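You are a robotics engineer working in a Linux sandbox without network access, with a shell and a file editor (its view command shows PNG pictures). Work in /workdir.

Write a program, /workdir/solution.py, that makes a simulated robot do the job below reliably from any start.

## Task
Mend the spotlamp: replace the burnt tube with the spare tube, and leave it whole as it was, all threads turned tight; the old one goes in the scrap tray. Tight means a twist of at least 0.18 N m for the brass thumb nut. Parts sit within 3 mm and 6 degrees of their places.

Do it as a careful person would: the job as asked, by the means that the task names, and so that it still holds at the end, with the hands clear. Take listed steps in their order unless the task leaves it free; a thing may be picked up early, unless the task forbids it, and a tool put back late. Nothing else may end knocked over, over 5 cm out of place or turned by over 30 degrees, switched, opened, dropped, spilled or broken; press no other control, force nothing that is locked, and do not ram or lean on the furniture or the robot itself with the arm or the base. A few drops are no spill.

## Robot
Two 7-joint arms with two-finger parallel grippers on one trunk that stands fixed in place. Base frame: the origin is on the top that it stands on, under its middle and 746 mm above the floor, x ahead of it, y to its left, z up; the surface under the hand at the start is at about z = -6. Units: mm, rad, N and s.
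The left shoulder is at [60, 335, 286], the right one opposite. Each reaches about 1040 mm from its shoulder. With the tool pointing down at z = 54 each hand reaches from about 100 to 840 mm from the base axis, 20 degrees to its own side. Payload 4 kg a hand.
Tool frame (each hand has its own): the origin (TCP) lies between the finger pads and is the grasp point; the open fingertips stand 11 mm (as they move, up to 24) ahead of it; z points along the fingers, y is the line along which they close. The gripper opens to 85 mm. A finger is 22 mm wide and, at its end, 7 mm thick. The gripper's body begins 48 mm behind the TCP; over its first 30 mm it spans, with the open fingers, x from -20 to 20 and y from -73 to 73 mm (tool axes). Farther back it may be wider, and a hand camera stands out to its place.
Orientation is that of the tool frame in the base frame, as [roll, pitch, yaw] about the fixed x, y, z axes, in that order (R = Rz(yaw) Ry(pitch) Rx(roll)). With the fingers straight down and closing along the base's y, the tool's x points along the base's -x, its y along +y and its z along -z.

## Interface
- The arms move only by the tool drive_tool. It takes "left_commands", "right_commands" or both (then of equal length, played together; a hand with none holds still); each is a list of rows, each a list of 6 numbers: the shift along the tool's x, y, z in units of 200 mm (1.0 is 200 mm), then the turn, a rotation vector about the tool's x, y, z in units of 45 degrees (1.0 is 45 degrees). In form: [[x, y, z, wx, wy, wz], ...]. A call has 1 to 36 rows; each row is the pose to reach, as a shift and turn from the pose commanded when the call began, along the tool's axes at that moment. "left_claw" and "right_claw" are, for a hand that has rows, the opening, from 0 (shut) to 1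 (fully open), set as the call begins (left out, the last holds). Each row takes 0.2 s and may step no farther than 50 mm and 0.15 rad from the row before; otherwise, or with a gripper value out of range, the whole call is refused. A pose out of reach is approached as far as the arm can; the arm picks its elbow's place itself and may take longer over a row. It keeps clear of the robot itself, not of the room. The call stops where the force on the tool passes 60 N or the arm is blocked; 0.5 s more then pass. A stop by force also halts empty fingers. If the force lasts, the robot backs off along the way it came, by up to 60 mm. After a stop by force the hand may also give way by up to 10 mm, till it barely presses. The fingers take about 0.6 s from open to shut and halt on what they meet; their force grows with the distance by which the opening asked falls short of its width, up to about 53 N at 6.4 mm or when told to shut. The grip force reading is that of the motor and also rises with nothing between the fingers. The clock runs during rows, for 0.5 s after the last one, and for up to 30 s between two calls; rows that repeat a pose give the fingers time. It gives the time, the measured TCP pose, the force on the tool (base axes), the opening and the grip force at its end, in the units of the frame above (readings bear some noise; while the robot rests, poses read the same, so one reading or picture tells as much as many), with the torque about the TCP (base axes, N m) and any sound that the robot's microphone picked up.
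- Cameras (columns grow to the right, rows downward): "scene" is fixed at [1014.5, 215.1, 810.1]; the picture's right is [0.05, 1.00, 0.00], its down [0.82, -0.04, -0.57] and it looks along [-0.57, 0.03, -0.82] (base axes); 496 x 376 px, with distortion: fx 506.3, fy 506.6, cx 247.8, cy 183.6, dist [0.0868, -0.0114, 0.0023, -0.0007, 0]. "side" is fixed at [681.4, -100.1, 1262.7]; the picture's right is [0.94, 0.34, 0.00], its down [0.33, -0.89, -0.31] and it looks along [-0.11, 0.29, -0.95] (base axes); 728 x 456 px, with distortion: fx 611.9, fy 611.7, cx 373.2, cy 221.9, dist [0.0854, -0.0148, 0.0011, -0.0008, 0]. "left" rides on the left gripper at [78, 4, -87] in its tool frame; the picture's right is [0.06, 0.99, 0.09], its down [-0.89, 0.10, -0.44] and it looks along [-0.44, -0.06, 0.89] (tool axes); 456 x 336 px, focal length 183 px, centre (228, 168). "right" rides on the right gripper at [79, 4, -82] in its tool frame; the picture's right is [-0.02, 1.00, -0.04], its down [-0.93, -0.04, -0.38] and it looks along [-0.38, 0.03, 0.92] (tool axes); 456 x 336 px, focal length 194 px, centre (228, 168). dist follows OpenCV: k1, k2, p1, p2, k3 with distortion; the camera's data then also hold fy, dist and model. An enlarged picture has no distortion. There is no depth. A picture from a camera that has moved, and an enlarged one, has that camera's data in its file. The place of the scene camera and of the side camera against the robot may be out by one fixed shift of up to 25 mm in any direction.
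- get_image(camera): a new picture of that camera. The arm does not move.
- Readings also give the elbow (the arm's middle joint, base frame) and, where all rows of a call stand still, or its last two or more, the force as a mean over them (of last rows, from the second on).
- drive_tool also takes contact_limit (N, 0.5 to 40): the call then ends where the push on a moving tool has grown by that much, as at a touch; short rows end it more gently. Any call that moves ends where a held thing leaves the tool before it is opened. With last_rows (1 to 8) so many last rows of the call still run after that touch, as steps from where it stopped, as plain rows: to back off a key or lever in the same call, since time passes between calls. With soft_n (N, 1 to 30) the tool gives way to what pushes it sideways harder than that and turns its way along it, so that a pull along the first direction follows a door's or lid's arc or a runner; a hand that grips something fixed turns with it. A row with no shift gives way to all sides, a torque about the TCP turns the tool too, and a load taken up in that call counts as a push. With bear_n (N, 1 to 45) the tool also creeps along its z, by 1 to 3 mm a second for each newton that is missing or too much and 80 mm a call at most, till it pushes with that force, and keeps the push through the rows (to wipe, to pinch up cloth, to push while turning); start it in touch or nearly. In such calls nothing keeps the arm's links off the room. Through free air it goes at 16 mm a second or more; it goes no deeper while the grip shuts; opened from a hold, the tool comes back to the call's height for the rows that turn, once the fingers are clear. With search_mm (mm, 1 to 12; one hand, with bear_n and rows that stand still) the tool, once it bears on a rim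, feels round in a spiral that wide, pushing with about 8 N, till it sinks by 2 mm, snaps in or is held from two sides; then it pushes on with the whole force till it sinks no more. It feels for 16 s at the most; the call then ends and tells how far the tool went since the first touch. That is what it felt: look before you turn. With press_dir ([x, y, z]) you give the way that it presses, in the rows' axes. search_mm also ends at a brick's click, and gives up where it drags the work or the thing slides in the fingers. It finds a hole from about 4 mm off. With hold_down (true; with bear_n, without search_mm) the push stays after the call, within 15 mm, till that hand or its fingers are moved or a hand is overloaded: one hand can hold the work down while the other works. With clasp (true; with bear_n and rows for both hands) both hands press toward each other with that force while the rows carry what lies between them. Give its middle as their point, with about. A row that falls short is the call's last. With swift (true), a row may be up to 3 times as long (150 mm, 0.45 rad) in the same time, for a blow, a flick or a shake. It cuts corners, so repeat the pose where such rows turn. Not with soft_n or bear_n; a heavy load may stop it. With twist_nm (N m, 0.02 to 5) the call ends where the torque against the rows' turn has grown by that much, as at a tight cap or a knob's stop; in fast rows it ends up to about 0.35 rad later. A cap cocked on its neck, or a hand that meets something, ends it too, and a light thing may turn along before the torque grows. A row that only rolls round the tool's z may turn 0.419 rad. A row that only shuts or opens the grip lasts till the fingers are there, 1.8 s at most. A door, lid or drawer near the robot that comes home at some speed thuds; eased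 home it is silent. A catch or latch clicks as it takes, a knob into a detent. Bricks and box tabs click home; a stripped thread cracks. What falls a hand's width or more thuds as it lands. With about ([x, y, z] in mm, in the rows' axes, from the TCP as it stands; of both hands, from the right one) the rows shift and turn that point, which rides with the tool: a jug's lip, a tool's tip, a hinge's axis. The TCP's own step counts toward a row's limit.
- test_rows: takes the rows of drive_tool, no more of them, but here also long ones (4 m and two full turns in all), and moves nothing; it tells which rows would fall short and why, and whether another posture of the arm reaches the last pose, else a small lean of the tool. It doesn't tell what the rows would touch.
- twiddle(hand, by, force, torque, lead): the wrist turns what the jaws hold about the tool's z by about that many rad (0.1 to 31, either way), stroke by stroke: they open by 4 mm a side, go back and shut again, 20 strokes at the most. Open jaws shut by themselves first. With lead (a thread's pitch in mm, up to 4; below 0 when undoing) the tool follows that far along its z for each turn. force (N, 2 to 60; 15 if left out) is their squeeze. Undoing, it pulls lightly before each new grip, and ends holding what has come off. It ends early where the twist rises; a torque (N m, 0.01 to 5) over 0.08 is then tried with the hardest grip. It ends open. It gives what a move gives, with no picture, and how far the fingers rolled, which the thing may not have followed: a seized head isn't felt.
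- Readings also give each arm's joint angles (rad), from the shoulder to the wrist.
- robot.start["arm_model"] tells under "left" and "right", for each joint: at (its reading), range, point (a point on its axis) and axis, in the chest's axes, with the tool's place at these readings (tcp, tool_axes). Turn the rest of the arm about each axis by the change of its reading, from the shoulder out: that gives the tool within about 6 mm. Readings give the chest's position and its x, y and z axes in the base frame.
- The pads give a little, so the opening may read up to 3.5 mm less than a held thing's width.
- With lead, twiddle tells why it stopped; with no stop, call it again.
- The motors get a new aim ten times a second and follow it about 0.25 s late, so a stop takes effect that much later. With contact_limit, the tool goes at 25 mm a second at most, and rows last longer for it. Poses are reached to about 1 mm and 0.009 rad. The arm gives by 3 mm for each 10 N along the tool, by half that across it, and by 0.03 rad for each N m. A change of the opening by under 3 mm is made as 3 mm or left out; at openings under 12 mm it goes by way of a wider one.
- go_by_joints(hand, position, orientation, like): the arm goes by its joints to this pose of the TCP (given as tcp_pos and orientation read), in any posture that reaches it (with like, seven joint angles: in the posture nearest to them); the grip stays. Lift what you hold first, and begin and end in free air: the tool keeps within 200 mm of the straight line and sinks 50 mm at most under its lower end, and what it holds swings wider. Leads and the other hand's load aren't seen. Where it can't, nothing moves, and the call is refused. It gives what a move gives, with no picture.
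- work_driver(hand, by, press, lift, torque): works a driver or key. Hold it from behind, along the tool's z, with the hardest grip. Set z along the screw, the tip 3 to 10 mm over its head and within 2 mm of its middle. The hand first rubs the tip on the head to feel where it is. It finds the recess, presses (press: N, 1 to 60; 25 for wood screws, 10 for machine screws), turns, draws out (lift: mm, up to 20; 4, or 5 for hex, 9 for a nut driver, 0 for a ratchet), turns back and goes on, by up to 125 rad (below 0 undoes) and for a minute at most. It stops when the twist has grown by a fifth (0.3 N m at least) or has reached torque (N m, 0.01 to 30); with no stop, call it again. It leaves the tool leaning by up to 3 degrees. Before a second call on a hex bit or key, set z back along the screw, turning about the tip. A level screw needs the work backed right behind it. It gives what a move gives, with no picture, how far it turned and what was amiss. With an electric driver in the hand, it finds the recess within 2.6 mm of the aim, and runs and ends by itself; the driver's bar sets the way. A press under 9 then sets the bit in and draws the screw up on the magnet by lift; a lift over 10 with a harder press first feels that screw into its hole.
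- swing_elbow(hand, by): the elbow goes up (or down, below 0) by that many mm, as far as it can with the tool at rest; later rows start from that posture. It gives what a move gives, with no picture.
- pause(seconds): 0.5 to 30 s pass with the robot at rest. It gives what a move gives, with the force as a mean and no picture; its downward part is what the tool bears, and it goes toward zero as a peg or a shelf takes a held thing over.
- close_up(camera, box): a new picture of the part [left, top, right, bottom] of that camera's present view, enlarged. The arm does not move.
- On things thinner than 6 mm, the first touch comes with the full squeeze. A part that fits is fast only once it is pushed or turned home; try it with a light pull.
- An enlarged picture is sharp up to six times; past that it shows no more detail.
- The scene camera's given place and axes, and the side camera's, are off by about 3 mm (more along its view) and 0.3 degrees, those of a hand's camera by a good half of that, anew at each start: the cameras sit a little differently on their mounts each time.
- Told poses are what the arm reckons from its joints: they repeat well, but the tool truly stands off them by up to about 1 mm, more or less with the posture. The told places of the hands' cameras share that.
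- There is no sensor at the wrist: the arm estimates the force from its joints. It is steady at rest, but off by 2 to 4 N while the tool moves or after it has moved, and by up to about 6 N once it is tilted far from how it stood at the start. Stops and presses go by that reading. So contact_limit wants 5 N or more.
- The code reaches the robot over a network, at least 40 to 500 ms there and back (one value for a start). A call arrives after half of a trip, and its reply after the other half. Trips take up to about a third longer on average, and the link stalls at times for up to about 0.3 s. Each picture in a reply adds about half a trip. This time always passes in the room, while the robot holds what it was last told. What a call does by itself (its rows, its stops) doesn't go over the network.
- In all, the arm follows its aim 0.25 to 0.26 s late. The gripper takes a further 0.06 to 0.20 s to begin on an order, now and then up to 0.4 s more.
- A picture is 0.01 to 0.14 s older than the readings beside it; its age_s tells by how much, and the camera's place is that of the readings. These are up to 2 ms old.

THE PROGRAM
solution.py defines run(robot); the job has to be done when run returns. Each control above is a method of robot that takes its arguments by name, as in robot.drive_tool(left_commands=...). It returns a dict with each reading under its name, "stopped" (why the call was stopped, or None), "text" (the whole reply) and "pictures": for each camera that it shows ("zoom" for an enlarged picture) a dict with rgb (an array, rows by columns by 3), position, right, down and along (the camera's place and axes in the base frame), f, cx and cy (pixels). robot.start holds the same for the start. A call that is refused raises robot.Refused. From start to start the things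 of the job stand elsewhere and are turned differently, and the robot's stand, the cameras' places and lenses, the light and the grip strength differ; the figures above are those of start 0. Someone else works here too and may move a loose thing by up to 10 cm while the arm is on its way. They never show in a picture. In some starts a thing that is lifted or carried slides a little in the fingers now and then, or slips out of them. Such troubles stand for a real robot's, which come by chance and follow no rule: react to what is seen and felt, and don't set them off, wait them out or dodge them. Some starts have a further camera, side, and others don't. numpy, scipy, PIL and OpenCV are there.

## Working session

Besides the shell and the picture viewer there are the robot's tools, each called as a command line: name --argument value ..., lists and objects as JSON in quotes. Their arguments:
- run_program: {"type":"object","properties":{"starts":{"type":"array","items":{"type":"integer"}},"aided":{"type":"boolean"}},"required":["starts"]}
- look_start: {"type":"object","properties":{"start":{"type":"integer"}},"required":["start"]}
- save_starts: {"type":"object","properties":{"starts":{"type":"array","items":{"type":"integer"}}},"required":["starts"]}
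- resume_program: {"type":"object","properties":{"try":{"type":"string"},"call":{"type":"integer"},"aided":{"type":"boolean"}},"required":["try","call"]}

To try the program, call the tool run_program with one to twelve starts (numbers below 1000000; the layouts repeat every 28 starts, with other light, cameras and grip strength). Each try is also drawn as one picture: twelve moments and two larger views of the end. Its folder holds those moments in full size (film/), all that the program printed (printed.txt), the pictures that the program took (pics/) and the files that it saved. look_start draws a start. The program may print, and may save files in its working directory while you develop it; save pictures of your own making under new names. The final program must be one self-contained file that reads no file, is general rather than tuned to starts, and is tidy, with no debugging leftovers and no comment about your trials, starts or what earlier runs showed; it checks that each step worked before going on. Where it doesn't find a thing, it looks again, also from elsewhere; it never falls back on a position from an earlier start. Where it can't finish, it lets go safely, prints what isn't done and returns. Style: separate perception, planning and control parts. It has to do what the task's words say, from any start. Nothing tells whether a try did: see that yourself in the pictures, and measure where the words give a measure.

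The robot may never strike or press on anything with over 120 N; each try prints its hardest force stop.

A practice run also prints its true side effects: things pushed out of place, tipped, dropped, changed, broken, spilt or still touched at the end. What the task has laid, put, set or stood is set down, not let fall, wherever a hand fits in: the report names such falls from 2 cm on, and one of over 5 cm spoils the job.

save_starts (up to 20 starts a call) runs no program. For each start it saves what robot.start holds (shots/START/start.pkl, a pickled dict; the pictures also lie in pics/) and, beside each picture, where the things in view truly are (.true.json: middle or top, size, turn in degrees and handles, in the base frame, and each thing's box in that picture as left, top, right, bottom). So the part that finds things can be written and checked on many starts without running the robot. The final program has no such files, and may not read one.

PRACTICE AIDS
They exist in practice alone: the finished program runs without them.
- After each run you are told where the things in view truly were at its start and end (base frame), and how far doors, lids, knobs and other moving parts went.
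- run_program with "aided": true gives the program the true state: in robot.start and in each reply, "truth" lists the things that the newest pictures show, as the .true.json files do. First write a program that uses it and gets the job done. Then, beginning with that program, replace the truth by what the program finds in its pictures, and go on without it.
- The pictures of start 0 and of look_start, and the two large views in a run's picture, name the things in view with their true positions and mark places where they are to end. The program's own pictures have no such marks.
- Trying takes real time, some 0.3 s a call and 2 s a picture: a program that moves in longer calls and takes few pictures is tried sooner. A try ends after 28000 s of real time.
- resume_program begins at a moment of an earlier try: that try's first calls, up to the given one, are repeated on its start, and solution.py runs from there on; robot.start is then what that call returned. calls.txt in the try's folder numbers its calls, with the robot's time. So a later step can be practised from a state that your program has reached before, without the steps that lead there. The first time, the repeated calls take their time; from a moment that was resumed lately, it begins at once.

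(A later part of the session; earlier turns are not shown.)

```bash
cd /workdir && ls && wc -l src/*.py && awk '/== step 11/{f=1} f' runs/038_start75/log.txt | cut -c1-220 | head -150
```

```text
dev
pics
runs
shots
solution.py
src
start0
view
  134 src/a_geometry.py
  259 src/b_vision.py
  157 src/c_shapes.py
  237 src/d_find.py
  246 src/f_plan.py
  177 src/g_hand.py
  795 src/h_job.py
 2005 total
== step 11 do_up_nut ['far thumb nut'] call 490
491 drive l 3 {'left_c': 1.0} t 1137.0 [614.2, 24.1, 159.6] h39.6 [ 0.2 -0.1] F [0.6, -0.7, 0.4] Tz -0.06 w 85.3 g 0.0 j -1.131 j1 0.1 e548  
  * #97 recognise GRILLE [644.18  40.61  65.82] yaw 39.8 tilt 0.2 d [ 0.01 -0.1   0.47] sup 0.96 col 0.89 ('TRUE', [645.0, 41.0, 81.0], 40.0, 0, 66.0)
  * #98 studs STUDS [643.89  40.68  -3.52] yaw 39.9 tilt 0.0 d [-0.18  0.24  0.  ] sup 0.88 col 0.53 ('TRUE', [645.0, 41.0, 40.0], 39.0, 0, -3.0)
496 drive l 13 {'left_c': 1.0} t 1141.1 [494.9, 190.3, 76.8] h-19.1 [0.1 0.2] F [-1.4, 0.6, -0.8] Tz 0.02 w 85.3 g 0.0 j -0.058 j1 -0.1 e622  
  * #99 recognise NUT [571.42 157.53  -3.65] yaw -0.0 tilt 0.0 d [ 0.64 -0.15 -0.12] sup 0.98 col 0.95 ('TRUE', [572.0, 158.0, 5.0], -142.0, 0, -3.0)
498 drive l 6 {'left_c': 0.45} t 1143.1 [572.2, 158.0, 55.9] h-30.0 [-0.  -0.1] F [0.7, -1.0, 1.0] Tz 0.0 w 38.4 g 0.0 j 0.094 j1 -0.1 e573  
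499 drive l 2  t 1144.1 [570.9, 156.8, 54.9] h-30.0 [-0.  -0.1] F [0.5, 0.4, 1.1] Tz 0.11 w 38.4 g 0.1 j 0.093 j1 -0.1 e573  
500 drive l 2  t 1145.1 [571.1, 157.9, 54.8] h-30.0 [-0.  -0.1] F [0.2, -0.3, 0.5] Tz 0.09 w 38.4 g 0.1 j 0.094 j1 -0.1 e573  
  * #100 recognise NUT [571.03 156.94  -3.58] yaw -0.0 tilt 0.0 d [-0.39 -0.58  0.07] sup 0.94 col 0.95 ('TRUE', [572.0, 158.0, 5.0], -142.0, 0, -3.0)
502 drive l 8 {'contac': 6.5} t 1147.5 [571.5, 158.4, 22.5] h-30.0 [ 0. -0.] F [-0.2, -0.1, 1.2] Tz -0.04 w 38.4 g 0.0 j 0.089 j1 -0.1 e556  
  * short -0.351 [0.08 0.87]
503 drive l 2  t 1148.5 [571.9, 157.0, 22.9] h-30.0 [-0.  -0.1] F [0.0, 0.1, 1.5] Tz 0.01 w 38.4 g 0.1 j 0.087 j1 -0.1 e556  
504 drive l 2  t 1149.5 [571.9, 157.1, 22.9] h-30.0 [-0.  -0.1] F [0.1, 0.0, 1.6] Tz 0.0 w 38.4 g 0.1 j 0.087 j1 -0.1 e556  
505 drive l 2  t 1150.5 [570.7, 158.0, 22.7] h-30.0 [-0.  -0.1] F [0.6, -0.7, 1.1] Tz -0.05 w 38.4 g 0.1 j 0.087 j1 -0.1 e557  
506 drive l 2  t 1151.6 [571.4, 157.3, 22.4] h-30.0 [-0.1  0.4] F [-0.3, 0.7, 0.1] Tz -0.05 w 38.4 g 0.1 j 0.091 j1 -0.1 e555  
507 drive l 3 {'left_c': 0.0} t 1153.2 [571.5, 157.4, 23.9] h-30.0 [-0.1  0.4] F [-0.8, 1.8, 0.1] Tz -0.05 w 24.8 g 73.4 j 0.091 j1 -0.1 e555  
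508 drive l 5 {'contac': 10} t 1154.8 [571.2, 157.4, 45.3] h-30.0 [-0.1  0.4] F [-0.1, 0.5, -1.6] Tz -0.11 w 24.8 g 73.5 j 0.096 j1 -0.1 e567  
509 drive l 10  t 1157.4 [638.7, 132.6, 146.4] h-19.8 [ 0.2 -0.2] F [-1.1, -0.6, -0.2] Tz -0.15 w 24.8 g 74.3 j -0.033 j1 -0.1 e563  
  * #101 studs STUDS [645.03  42.08  -3.52] yaw 39.9 tilt 0.0 d [1.78 0.34 0.  ] sup 0.87 col 0.58 ('TRUE', [645.0, 41.0, 40.0], 39.0, 0, -3.0)
511 drive l 5  t 1159.3 [715.0, 100.6, 135.4] h0.4 [-0.2  0.4] F [-0.3, -0.4, -1.6] Tz -0.05 w 24.8 g 74.3 j -0.344 j1 -0.0 e462  
  * #102 recognise NUT [714.62 100.08 107.91] yaw 30.4 tilt 0.2 d [-0.5  -0.46  0.06] sup 1.00 col 0.95 ('TRUE', [715.0, 101.0, 116.0], -111.0, 0, 108.0)
  * held [-0.2   0.65 -0.06] [ 0. -0. -0.]
513 drive l 7  t 1161.5 [715.5, 101.4, 111.1] h-0.2 [-0.2  0.4] F [1.0, -1.1, -0.9] Tz -0.08 w 24.8 g 73.6 j -0.333 j1 -0.0 e458  
514 drive l 13 {'contac': 6.5} t 1163.4 [715.7, 101.4, 109.5] h-0.2 [-0.2  0.4] F [-0.1, -0.5, -0.8] Tz -0.1 w 24.8 g 73.2 j -0.333 j1 -0.0 e457 STOP stopped in row 6 (left hand): touch 
515 drive l 13 {'contac': 6.5} t 1165.3 [715.7, 101.3, 109.5] h-0.2 [-0.2  0.4] F [0.3, -0.8, -0.5] Tz -0.08 w 24.8 g 73.6 j -0.333 j1 -0.0 e457 STOP stopped in row 7 (left hand): touch 
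  * short 6.661 [0.37 0.17]
516 drive l 2 {'bear_n': 8, 'search': 3} t 1169.3 [715.6, 99.3, 103.1] h-0.2 [0.  0.3] F [0.5, -0.1, 0.2] Tz -0.13 w 24.8 g 73.5 j -0.337 j1 -0.0 e456 STOP stopped in row 2 (left hand): it sank and bears again, or is hel
517 drive l 3 {'left_c': 0.41} t 1170.7 [715.6, 99.3, 103.2] h-0.2 [0.  0.3] F [0.7, 0.6, -0.5] Tz -0.03 w 35.1 g 0.2 j -0.337 j1 -0.0 e456  
518 drive l 3  t 1172.0 [715.6, 99.3, 103.0] h-0.2 [0.  0.3] F [0.7, 0.5, -0.5] Tz -0.05 w 35.1 g 0.0 j -0.337 j1 -0.0 e456  
519 drive l 2  t 1173.0 [715.5, 98.4, 103.1] h-0.2 [-0.  -0.2] F [0.1, -0.5, -1.0] Tz 0.01 w 35.1 g 0.2 j -0.339 j1 -0.0 e460  
520 twidd l 0 {'by': 16.0, 'force': 50.0, 'torque': 0.04, 'lead': 1.0} t 1185.3 [715.6, 99.3, 103.4] h-8.5 [-0.1 -0.3] F [0.7, -0.9, 0.3] Tz 0.02 w 36.4 g 0.1 j -0.201 j1 -0.0 e460 STOP the twist at the wrist rose to the
521 drive l 3  t 1186.5 [715.6, 99.3, 103.4] h-8.5 [-0.1 -0.3] F [0.6, -0.9, 0.3] Tz 0.01 w 36.4 g 0.1 j -0.201 j1 -0.0 e460  
522 twidd l 0 {'by': 16.0, 'force': 50.0, 'torque': 0.04, 'lead': 1.0} t 1231.1 [715.9, 99.3, 103.7] h93.1 [-0.1  0.1] F [-1.3, -0.6, 0.0] Tz -0.2 w 36.4 g 0.0 j -1.887 j1 0.0 e456 STOP the twist at the wrist rose to the
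523 drive l 3  t 1232.3 [714.9, 99.5, 103.7] h93.1 [-0.1  0.1] F [-0.5, -0.2, -0.3] Tz -0.15 w 36.4 g 0.1 j -1.887 j1 0.1 e458  
524 drive l 2  t 1233.3 [714.9, 98.4, 103.5] h93.1 [-0.1  0.1] F [-0.4, -0.1, -0.6] Tz -0.08 w 36.4 g 0.0 j -1.888 j1 0.0 e457  
525 twidd l 0 {'by': 16.0, 'force': 50.0, 'torque': 0.04, 'lead': 1.0} t 1246.0 [715.5, 98.4, 103.9] h85.5 [-0.   0.1] F [-1.2, -0.9, -1.2] Tz -0.08 w 36.4 g 0.1 j -1.763 j1 0.0 e456 STOP the twist at the wrist rose to t
526 drive l 3  t 1247.2 [715.5, 98.4, 103.9] h85.5 [-0.   0.1] F [-1.2, -0.8, -1.2] Tz -0.1 w 36.4 g 0.0 j -1.763 j1 0.0 e456  
527 twidd l 0 {'by': 16.0, 'force': 50.0, 'torque': 0.04, 'lead': 1.0} t 1278.4 [716.6, 99.1, 103.6] h-23.9 [0.1 0.1] F [0.0, 0.8, -2.1] Tz -0.22 w 37.2 g 0.0 j 0.068 j1 -0.0 e455 STOP the twist at the wrist rose to the 
528 drive l 3  t 1279.6 [715.4, 99.1, 103.6] h-23.9 [0.1 0.1] F [-0.1, 0.8, -1.4] Tz -0.2 w 37.2 g 0.1 j 0.066 j1 -0.0 e456  
529 twidd l 0 {'by': 16.0, 'force': 50.0, 'torque': 0.04, 'lead': 1.0} t 1292.3 [715.5, 99.5, 103.5] h-31.6 [0.2 0.1] F [-0.7, -0.5, -1.5] Tz -0.07 w 37.2 g 0.1 j 0.195 j1 -0.0 e456 STOP the twist at the wrist rose to th
530 drive l 3  t 1293.5 [715.5, 99.5, 103.5] h-31.6 [0.2 0.1] F [-0.8, -0.5, -1.4] Tz -0.07 w 37.2 g 0.0 j 0.195 j1 -0.0 e456  
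531 drive l 2  t 1294.5 [715.5, 98.7, 103.4] h-31.6 [0.2 0.1] F [-1.2, -1.4, -1.3] Tz -0.06 w 37.2 g 0.0 j 0.195 j1 -0.0 e455  
532 twidd l 0 {'by': 16.0, 'force': 50.0, 'torque': 0.04, 'lead': 1.0} t 1310.8 [715.8, 99.6, 103.1] h-107.6 [-0.2  0.2] F [0.5, 0.2, 0.3] Tz -0.1 w 36.4 g 0.1 j 1.47 j1 -0.1 e453 STOP the twist at the wrist rose to the 
533 drive l 3  t 1312.0 [714.6, 98.4, 103.3] h-107.6 [-0.2  0.2] F [0.3, 0.1, -0.2] Tz -0.14 w 36.4 g 0.1 j 1.468 j1 -0.1 e454  
534 drive l 2  t 1313.0 [715.8, 99.6, 102.5] h-107.6 [ 0.2 -0.1] F [0.7, -0.9, -0.2] Tz -0.13 w 36.4 g 0.0 j 1.464 j1 -0.1 e454  
535 drive l 2  t 1314.0 [715.0, 98.8, 103.9] h-107.6 [ 0.1 -0.1] F [0.5, 0.2, -1.2] Tz -0.05 w 36.4 g 0.1 j 1.463 j1 -0.1 e455  
536 twidd l 0 {'by': 16.0, 'force': 50.0, 'torque': 0.04, 'lead': 1.0} t 1326.7 [715.2, 98.9, 104.1] h-115.4 [ 0.2 -0.2] F [-0.5, 1.2, 0.1] Tz -0.21 w 37.2 g 0.0 j 1.593 j1 -0.1 e455 STOP the twist at the wrist rose to t
537 drive l 3  t 1327.9 [715.2, 99.0, 104.0] h-115.4 [ 0.2 -0.2] F [-0.5, 1.3, 0.1] Tz -0.2 w 37.2 g 0.0 j 1.593 j1 -0.1 e455  
538 twidd l 0 {'by': 16.0, 'force': 50.0, 'torque': 0.04, 'lead': 1.0} t 1341.5 [715.0, 99.1, 104.0] h-137.2 [ 0.2 -0.2] F [-1.1, 1.2, -0.8] Tz -0.1 w 37.2 g 0.1 j 1.957 j1 -0.1 e454 STOP the twist at the wrist rose to t
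539 drive l 3  t 1342.7 [715.0, 99.1, 104.0] h-137.2 [ 0.2 -0.2] F [-1.1, 1.1, -0.7] Tz -0.11 w 37.2 g 0.0 j 1.957 j1 -0.1 e454  
540 twidd l 0 {'by': 16.0, 'force': 50.0, 'torque': 0.04, 'lead': 1.0} t 1356.8 [714.9, 99.7, 104.0] h-168.1 [-0.1 -0.2] F [-1.0, 0.1, -0.7] Tz -0.01 w 36.4 g 0.2 j 2.477 j1 -0.1 e452 STOP the twist at the wrist rose to 
541 drive l 5  t 1358.4 [714.6, 98.6, 103.7] h-152.3 [ 0.1 -0.2] F [1.5, 1.0, -0.3] Tz -0.09 w 36.4 g 0.1 j 2.211 j1 -0.1 e453  
542 drive l 2  t 1359.4 [715.6, 98.3, 103.7] h-152.3 [ 0.1 -0.2] F [1.0, 0.8, -0.6] Tz -0.12 w 36.4 g 0.0 j 2.213 j1 -0.1 e451  
543 twidd l 0 {'by': 16.0, 'force': 50.0, 'torque': 0.04, 'lead': 1.0} t 1428.2 [716.1, 99.4, 103.3] h177.8 [ 0.6 -0.5] F [-1.3, 0.4, 0.2] Tz -0.03 w 37.9 g 0.0 j 2.717 j1 -0.1 e452  ['fingers rolled: 13.09']
544 drive l 6  t 1430.0 [715.4, 98.7, 103.4] h-152.8 [-0.1  0.1] F [-0.2, 1.0, 0.3] Tz -0.09 w 37.9 g 0.0 j 2.234 j1 -0.1 e452  
545 twidd l 0 {'by': 16.0, 'force': 50.0, 'torque': 0.04, 'lead': 1.0} t 1502.5 [715.2, 100.2, 100.7] h-32.5 [0.2 1. ] F [-0.7, -0.9, -1.6] Tz -0.06 w 37.9 g 0.0 j 0.225 j1 -0.0 e449 STOP the twist at the wrist rose to t
546 drive l 3  t 1503.7 [714.9, 99.3, 101.0] h-32.5 [0.1 0. ] F [0.0, 0.2, -0.7] Tz -0.03 w 37.9 g 0.1 j 0.22 j1 -0.0 e458  
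547 twidd l 0 {'by': 16.0, 'force': 50.0, 'torque': 0.04, 'lead': 1.0} t 1516.5 [715.6, 99.9, 100.4] h-43.3 [-0.1  0.1] F [-0.1, -0.2, -0.1] Tz -0.11 w 37.9 g 0.0 j 0.403 j1 -0.0 e457 STOP the twist at the wrist rose to 
548 drive l 3  t 1517.7 [715.6, 98.8, 100.2] h-43.3 [-0.1  0.1] F [-0.2, 0.2, 0.1] Tz -0.06 w 37.9 g 0.0 j 0.401 j1 -0.0 e456  
549 twidd l 0 {'by': 16.0, 'force': 50.0, 'torque': 0.04, 'lead': 1.0} t 1530.0 [715.9, 99.5, 100.5] h-53.5 [-0.  -0.1] F [-1.0, 1.0, 0.3] Tz 0.01 w 37.9 g 0.0 j 0.571 j1 -0.0 e457 STOP the twist at the wrist rose to the
550 drive l 3  t 1531.2 [715.1, 98.2, 100.5] h-53.5 [-0.  -0.1] F [-0.7, 0.9, 0.1] Tz -0.06 w 37.9 g 0.0 j 0.569 j1 -0.0 e458  
551 drive l 2  t 1532.2 [715.0, 99.6, 100.5] h-53.5 [-0.  -0.1] F [-0.1, 1.6, -0.2] Tz -0.04 w 37.9 g 0.1 j 0.569 j1 -0.0 e459  
552 drive l 2  t 1533.2 [715.7, 98.9, 100.2] h-53.4 [-0.   0.4] F [-0.5, 0.3, -1.3] Tz -0.01 w 37.9 g 0.0 j 0.572 j1 -0.0 e453  
553 twidd l 0 {'by': 16.0, 'force': 50.0, 'torque': 0.04, 'lead': 1.0} t 1545.5 [715.9, 99.4, 100.4] h-53.1 [0.1 0.3] F [-1.9, 0.1, -1.3] Tz -0.1 w 37.9 g 0.0 j 0.565 j1 -0.0 e453 STOP the twist at the wrist rose to the 
  * #103 watch GRILLE [644.55  40.12  65.2 ] yaw 39.9 tilt 0.4 d [-1.63 -1.19 -0.16] sup 0.64 col 0.34 ('TRUE', [645.0, 41.0, 81.0], 40.0, 0, 66.0) REL -75
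555 drive l 3  t 1547.6 [714.9, 98.2, 100.7] h-53.1 [ 0.1 -0.3] F [-1.4, -0.4, 0.3] Tz -0.17 w 37.9 g 0.1 j 0.562 j1 -0.0 e459  
556 twidd l 0 {'by': 0.15, 'force': 50.0, 'torque': 0.13, 'lead': 1.0} t 1560.2 [715.7, 99.5, 100.7] h-59.1 [ 0.1 -0.2] F [-1.3, -0.4, -2.0] Tz -0.13 w 37.9 g 0.0 j 0.663 j1 -0.0 e457 STOP the twist at the wrist rose to 
  * #104 watch GRILLE [644.03  40.55  64.95] yaw 40.1 tilt 0.6 d [-0.13  0.67 -0.41] sup 0.71 col 0.34 ('TRUE', [645.0, 41.0, 81.0], 40.0, 0, 66.0) REL -82
558 drive l 3  t 1562.3 [713.8, 99.5, 100.8] h-59.1 [ 0.1 -0.2] F [-0.6, 1.0, -1.4] Tz -0.16 w 37.9 g 0.0 j 0.661 j1 -0.0 e460  
559 twidd l 0 {'by': 0.15, 'force': 50.0, 'torque': 0.32, 'lead': 1.0} t 1575.2 [714.9, 100.9, 100.8] h-68.1 [0.1 0.3] F [-0.4, 0.0, -1.6] Tz -0.09 w 37.9 g 0.0 j 0.815 j1 -0.0 e456 STOP the twist at the wrist rose to th
560 drive l 6  t 1577.0 [715.1, 100.3, 130.8] h-68.1 [0.1 0.1] F [-0.7, -0.7, -2.3] Tz -0.01 w 37.9 g 0.0 j 0.82 j1 -0.0 e461  
562 drive l 9 {'left_c': 1.0} t 1579.6 [639.2, 134.0, 150.2] h-19.8 [-0.1  0.2] F [-2.6, 0.0, 0.7] Tz 0.02 w 85.3 g 0.0 j 0.031 j1 -0.0 e564  
  * #105 recognise NUT [714.7  100.91  69.72] yaw 40.1 tilt 0.0 d [ 1.76  0.71 -0.05] sup 0.98 col 0.95 ('TRUE', [715.0, 101.0, 79.0], -52.0, 0, 71.0)
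  * #106 recognise NUT [714.45 100.78  70.55] yaw 40.1 tilt 0.0 d [-0.28  0.06  0.84] sup 0.96 col 0.97 ('TRUE', [715.0, 101.0, 79.0], -52.0, 0, 71.0)
  * raised 0.781
== step 12 do_up_nut ['near thumb nut'] call 563
564 drive l 10 {'left_c': 1.0} t 1582.5 [613.8, 23.0, 159.4] h40.0 [ 0.  -0.1] F [0.4, -0.9, -0.8] Tz 0.0 w 85.3 g 0.1 j -1.094 j1 0.1 e547  
  * #107 recognise GRILLE [644.08  41.01  65.6 ] yaw 40.4 tilt 0.2 d [0.33 0.32 0.24] sup 0.97 col 0.89 ('TRUE', [644.0, 42.0, 81.0], 40.0, 0, 66.0)
567 drive l 14 {'left_c': 1.0} t 1586.4 [489.5, 63.6, 102.5] h-33.1 [-0.1 -0.1] F [-0.6, 0.2, 0.0] Tz -0.15 w 85.3 g 0.1 j -0.023 j1 -0.1 e613  
  * #108 recognise NUT [562.22   6.66  -3.84] yaw 0.0 tilt 0.0 d [ 7.37 -5.56 -0.31] sup 0.13 col 0.05 ('TRUE', [568.0, -2.0, 83.0], -147.0, 90, 67.0)
569 drive l 6 {'left_c': 1.0} t 1588.8 [546.4, 24.3, 182.2] h-33.1 [0.3 0.1] F [-0.9, -1.2, -0.1] Tz 0.08 w 85.3 g 0.0 j -0.016 j1 -0.0 e599  
  * rated [(np.float64(1.14), array([550.,   9.,  -4.]))]
574 drive l 6 {'left_c': 1.0} t 1591.3 [534.9, 26.6, 126.7] h-33.6 [-0.1 -0.3] F [-1.1, -0.6, 0.0] Tz 0.05 w 85.3 g 0.0 j -0.021 j1 -0.0 e591  
  * #109 recognise NUT [552.29  11.82  -3.7 ] yaw 0.0 tilt 0.0 d [ 2.74  2.9  -0.19] sup 0.70 col 0.95 ('TRUE', [568.0, -2.0, 83.0], -147.0, 90, 67.0)
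576 drive l 16 {'left_c': 1.0} t 1595.7 [551.5, -6.6, 311.8] h-121.1 [-0.  -0.1] F [-1.6, -0.6, -0.4] Tz -0.06 w 85.3 g 0.1 j 1.375 j1 -0.2 e590  
  * rated [(np.float64(0.85), array([579.,  15.,  -4.])), (np.float64(0.66), array([764., 144.,  -4.]))]
581 drive l 16 {'left_c': 1.0} t 1600.2 [537.0, 48.1, 126.7] h-31.5 [0.2 0.3] F [1.0, 0.8, -0.6] Tz -0.17 w 85.3 g 0.1 j -0.023 j1 -0.0 e595  
  * #110 recognise NUT [570.57  11.63  -3.  ] yaw -0.1 tilt 0.0 d [-8.55 -3.4   0.51] sup 0.46 col 0.21 ('TRUE', [568.0, -2.0, 83.0], -147.0, 90, 67.0)
583 drive l 13 {'left_c': 1.0} t 1604.1 [744.1, 224.5, 102.4] h-72.3 [-0.1 -0.1] F [-1.5, 0.6, 0.3] Tz -0.05 w 85.3 g 0.0 j 1.044 j1 -0.1 e461  
  * #111 recognise NUT [763.57 144.25  -3.52] yaw 1.1 tilt 0.0 d [0. 0. 0.] sup 0.00 col 0.00 ('TRUE', [715.0, 101.0, 79.0], -52.0, 0, 71.0)
585 drive l 14 {'left_c': 1.0} t 1608.2 [706.6, 17.7, 399.1] h-26.5 [-11.8 -22.9] F [0.4, -0.2, -0.2] Tz -0.06 w 85.3 g 0.1 j -0.007 j1 -0.0 e600  
  * rated [(np.float64(0.82), array([710., 118.,  -4.])), (np.float64(0.69), array([538.,  -3.,  -4.]))]
590 drive l 11 {'left_c': 1.0} t 1611.7 [692.0, 132.6, 128.0] h-18.5 [ 0.2 -0.1] F [-1.4, -0.5, 0.3] Tz -0.17 w 85.3 g 0.0 j -0.003 j1 -0.0 e509  
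  * #112 recognise NUT [701.18 116.42  -2.99] yaw -12.8 tilt 0.0 d [-8.12 -3.78  0.51] sup 0.50 col 0.26 ('TRUE', [715.0, 101.0, 79.0], -52.0, 0, 71.0)
592 drive l 12 {'left_c': 1.0} t 1615.3 [482.8, -17.4, 101.6] h22.0 [-0. -0.] F [-0.2, -0.3, -0.1] Tz -0.09 w 85.3 g 0.1 j -1.009 j1 0.0 e591  
  * #113 recognise NUT [538.6   -6.34  -3.74] yaw 0.0 tilt 0.0 d [ 0.72 -3.83 -0.22] sup 0.19 col 0.00 ('TRUE', [568.0, -2.0, 83.0], -147.0, 90, 67.0)
594 drive l 13 {'left_c': 1.0} t 1619.1 [748.5, 189.5, 332.0] h30.3 [ -3.9 -16. ] F [-2.1, -0.5, -1.2] Tz 0.04 w 85.3 g 0.1 j -0.681 j1 0.0 e575  
  * rated []
599 drive l 18 {'left_c': 1.0} t 1624.0 [596.9, -127.7, 333.3] h-83.6 [-11.  -13.3] F [-1.0, -1.3, -0.6] Tz -0.03 w 85.3 g 0.1 j 0.702 j1 -0.1 e575  
  * rated [(np.float64(0.89), array([743., 160.,  -4.])), (np.float64(0.84), array([563.,  39.,  -4.]))]
604 drive l 14 {'left_c': 1.0} t 1628.1 [688.9, 220.7, 102.5] h-43.3 [ 0. -0.] F [-1.0, -0.6, -0.1] Tz -0.15 w 85.3 g 0.1 j 0.56 j1 -0.0 e526  
  * #114 recognise NUT [743.24 160.29  -3.52] yaw -0.0 tilt 0.0 d [0. 0. 0.] sup 0.00 col 0.00 ('TRUE', [715.0, 101.0, 79.0], -52.0, 0, 71.0)
606 drive l 11 {'left_c': 1.0} t 1631.6 [547.2, 55.0, 127.0] h-30.5 [0.  0.1] F [-0.6, -0.1, -1.1] Tz -0.05 w 85.3 g 0.1 j 0.028 j1 -0.0 e593  
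  * #115 recognise NUT [560.3   37.65  -3.72] yaw 2.1 tilt 0.0 d [-2.78 -0.84 -0.22] sup 0.61 col 0.00 ('TRUE', [568.0, -2.0, 83.0], -147.0, 90, 67.0)
608 drive l 11 {'left_c': 1.0} t 1635.0 [375.4, 8.3, 343.0] h-46.8 [0.1 0.1] F [-1.8, 0.5, -0.1] Tz -0.03 w 85.3 g 0.1 j -0.009 j1 -0.1 e683  
  * rated [(np.float64(0.85), array([600.,  12.,  -4.]))]
613 drive l 11 {'left_c': 1.0} t 1638.5 [560.0, 44.2, 127.5] h-30.8 [-0.2 -0.2] F [-1.3, 0.2, -0.1] Tz -0.2 w 85.3 g 0.1 j 0.017 j1 -0.0 e584  
  * #116 recognise NUT [604.06   8.12  -3.84] yaw -7.1 tilt 0.0 d [ 4.06 -3.19 -0.31] sup 0.46 col 0.00 ('TRUE', [568.0, -2.0, 83.0], -147.0, 90, 67.0)
  * SETBACK the near thumb nut is not to be found
615 drive l 3 {'left_c': 1.0} t 1640.3 [560.1, 44.2, 127.6] h-30.8 [-0.2 -0.2] F [-1.4, 0.1, -0.1] Tz -0.2 w 85.3 g 0.1 j 0.017 j1 -0.0 e584  
616 drive l 6  t 1642.1 [559.6, 44.2, 157.8] h-30.8 [-0.2 -0.2] F [-1.3, 0.4, -0.5] Tz -0.06 w 85.3 g 0.0 j 0.017 j1 -0.0 e594  
== step 12 do_up_nut ['near thumb nut'] call 616
617 drive l 12 {'left_c': 1.0} t 1645.2 [615.4, 24.0, 159.8] h40.4 [ 0.2 -0.1] F [-0.3, -0.5, -0.3] Tz 0.03 w 85.3 g 0.1 j -1.079 j1 0.1 e544  
  * #117 recognise GRILLE [643.92  41.25  65.44] yaw 40.4 tilt 0.2 d [0.03 0.29 0.08] sup 0.96 col 0.89 ('TRUE', [644.0, 42.0, 81.0], 40.0, 0, 66.0)
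620 drive l 14 {'left_c': 1.0} t 1649.1 [488.7, 62.5, 102.8] h-33.0 [ 0.1 -0. ] F [-1.0, 0.8, -2.0] Tz 0.02 w 85.3 g 0.2 j 0.005 j1 -0.0 e614  
  * #118 recognise NUT [562.93   7.54  -3.48] yaw -0.0 tilt 0.0 d [ 8.08 -4.68  0.05] sup 0.13 col 0.05 ('TRUE', [568.0, -2.0, 83.0], -147.0, 90, 67.0)
622 drive l 6 {'left_c': 1.0} t 1651.6 [546.2, 25.5, 181.3] h-33.0 [-0.1  0. ] F [-1.8, 0.9, 0.1] Tz -0.17 w 85.3 g 0.1 j 0.01 j1 -0.0 e600  
  * rated [(np.float64(1.1), array([549.,   8.,  -4.]))]
627 drive l 6 {'left_c': 1.0} t 1654.1 [534.6, 26.0, 127.3] h-33.9 [0.  0.2] F [-2.0, -0.7, -0.9] Tz -0.13 w 85.3 g 0.0 j 0.012 j1 -0.0 e590  
  * #119 recognise NUT [547.91  10.01  -3.24] yaw 0.0 tilt 0.0 d [-1.41  1.7   0.28] sup 0.70 col 0.95 ('TRUE', [568.0, -2.0, 83.0], -147.0, 90, 67.0)
629 drive l 16 {'left_c': 1.0} t 1658.5 [551.2, -6.3, 311.5] h-120.7 [ 0.  -0.4] F [-2.5, -1.0, 0.8] Tz -0.05 w 85.3 g 0.1 j 1.384 j1 -0.1 e594  
  * rated [(np.float64(0.91), array([581.,  16.,  -4.])), (np.float64(0.7), array([765., 145.,  -4.]))]
634 drive l 16 {'left_c': 1.0} t 1663.0 [539.4, 48.5, 127.3] h-31.5 [-0.   0.1] F [-0.6, -1.2, -0.4] Tz -0.07 w 85.3 g 0.1 j 0.021 j1 -0.0 e595  
  * #120 recognise NUT [576.54  19.52  -3.43] yaw 0.3 tilt 0.0 d [-4.89  3.36  0.1 ] sup 0.44 col 0.00 ('TRUE', [568.0, -2.0, 83.0], -147.0, 90, 67.0)
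636 drive l 13 {'left_c': 1.0} t 1666.8 [745.6, 225.9, 101.1] h-72.3 [-0.   0.2] F [-1.1, 0.7, -0.4] Tz 0.0 w 85.3 g 0.2 j 1.066 j1 -0.0 e456  
  * #121 recognise NUT [765.17 145.06  -3.52] yaw 0.7 tilt 0.0 d [0. 0. 0.] sup 0.00 col 0.00 ('TRUE', [715.0, 101.0, 79.0], -52.0, 0, 71.0)
638 drive l 14 {'left_c': 1.0} t 1670.9 [705.2, 16.9, 399.7] h-26.8 [-11.7 -23.3] F [-0.7, 0.1, -0.5] Tz 0.0 w 85.3 g 0.1 j 0.007 j1 -0.0 e604  
  * rated [(np.float64(0.86), array([538.,  -2.,  -4.])), (np.float64(0.77), array([710., 118.,  -4.]))]
643 drive l 12 {'left_c': 1.0} t 1674.6 [523.2, 16.0, 127.9] h-35.2 [-0.   0.4] F [-1.1, -0.9, -0.1] Tz -0.03 w 85.3 g 0.1 j -0.024 j1 -0.1 e592  
  * #122 recognise NUT [548.01   2.46  -3.75] yaw 1.1 tilt 0.0 d [ 9.81  4.15 -0.23] sup 0.40 col 0.53 ('TRUE', [568.0, -2.0, 83.0], -147.0, 90, 67.0)
645 drive l 11 {'left_c': 1.0} t 1678.0 [661.8, 141.1, 127.7] h-18.2 [ 0.1 -0.3] F [-0.6, -1.8, 0.3] Tz -0.13 w 85.3 g 0.1 j 0.009 j1 -0.0 e543  
  * #123 recognise NUT [703.65 113.18  -3.01] yaw 2.3 tilt 0.0 d [-6.44 -4.92  0.51] sup 0.56 col 0.53 ('TRUE', [715.0, 101.0, 79.0], -52.0, 0, 71.0)
647 drive l 13 {'left_c': 1.0} t 1681.9 [743.0, 196.2, 354.7] h30.6 [ -4.  -16.5] F [-1.8, 0.0, -0.6] Tz 0.03 w 85.3 g 0.2 j -0.679 j1 0.0 e583  
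  * rated [(np.float64(1.0), array([528., -54.,  -4.]))]
652 drive l 15 {'left_c': 1.0} t 1686.2 [447.9, -32.3, 78.0] h-11.0 [-0.1  0.1] F [-2.0, 0.6, 0.0] Tz -0.05 w 85.3 g 0.0 j -0.576 j1 -0.0 e590  
  * #124 recognise NUT [528.02 -53.85  -3.52] yaw 0.0 tilt 0.0 d [0. 0. 0.] sup 0.00 col 0.00 ('TRUE', [568.0, -2.0, 83.0], -147.0, 90, 67.0)
654 drive l 17 {'left_c': 1.0} t 1690.8 [594.5, -126.0, 333.3] h-84.2 [-11.  -13.2] F [-0.6, -0.6, -0.2] Tz -0.01 w 85.3 g 0.0 j 0.675 j1 -0.1 e576  
  * rated [(np.float64(0.91), array([564.,  38.,  -4.]))]
659 drive l 14 {'left_c': 1.0} t 1694.9 [548.6, 54.7, 126.7] h-30.6 [-0.1 -0.1] F [-1.9, 0.2, -0.5] Tz -0.05 w 85.3 g 0.1 j -0.038 j1 -0.1 e592  
  * #125 recognise NUT [561.71  38.96  -3.61] yaw 1.3 tilt 0.0 d [-2.15  0.7  -0.09] sup 0.64 col 0.00 ('TRUE', [568.0, -2.0, 83.0], -147.0, 90, 67.0)
661 drive l 11 {'left_c': 1.0} t 1698.3 [376.2, 8.4, 343.2] h-46.4 [-0.1 -0. ] F [-0.6, 1.5, 0.2] Tz -0.17 w 85.3 g 0.1 j -0.052 j1 -0.2 e682  
  * rated [(np.float64(0.85), array([598.,  10.,  -4.]))]
666 drive l 11 {'left_c': 1.0} t 1701.8 [556.9, 41.5, 127.3] h-31.4 [ 0.2 -0.1] F [-1.1, -0.8, 0.5] Tz -0.06 w 85.3 g 0.1 j -0.042 j1 -0.1 e583  
  * #126 recognise NUT [588.82   3.7   -3.01] yaw 3.4 tilt 0.0 d [-9.72 -5.79  0.52] sup 0.52 col 0.00 ('TRUE', [568.0, -2.0, 83.0], -147.0, 90, 67.0)
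  * SETBACK the near thumb nut is not to be found
668 drive l 3 {'left_c': 1.0} t 1703.6 [557.0, 41.5, 127.5] h-31.4 [ 0.2 -0.1] F [-1.0, -0.9, 0.4] Tz -0.07 w 85.3 g 0.0 j -0.042 j1 -0.1 e583  
669 drive l 5  t 1705.2 [557.2, 42.1, 157.7] h-31.4 [ 0.2 -0.1] F [-1.9, 0.9, -1.1] Tz -0.08 w 85.3 g 0.0 j -0.037 j1 -0.1 e593  
== step 12 do_up_nut ['near thumb nut'] call 669
670 drive l 12 {'left_c': 1.0} t 1708.3 [614.3, 23.9, 159.2] h40.2 [-0.1  0.2] F [-2.1, 0.1, 0.2] Tz -0.15 w 85.3 g 0.0 j -1.126 j1 0.1 e546  
```

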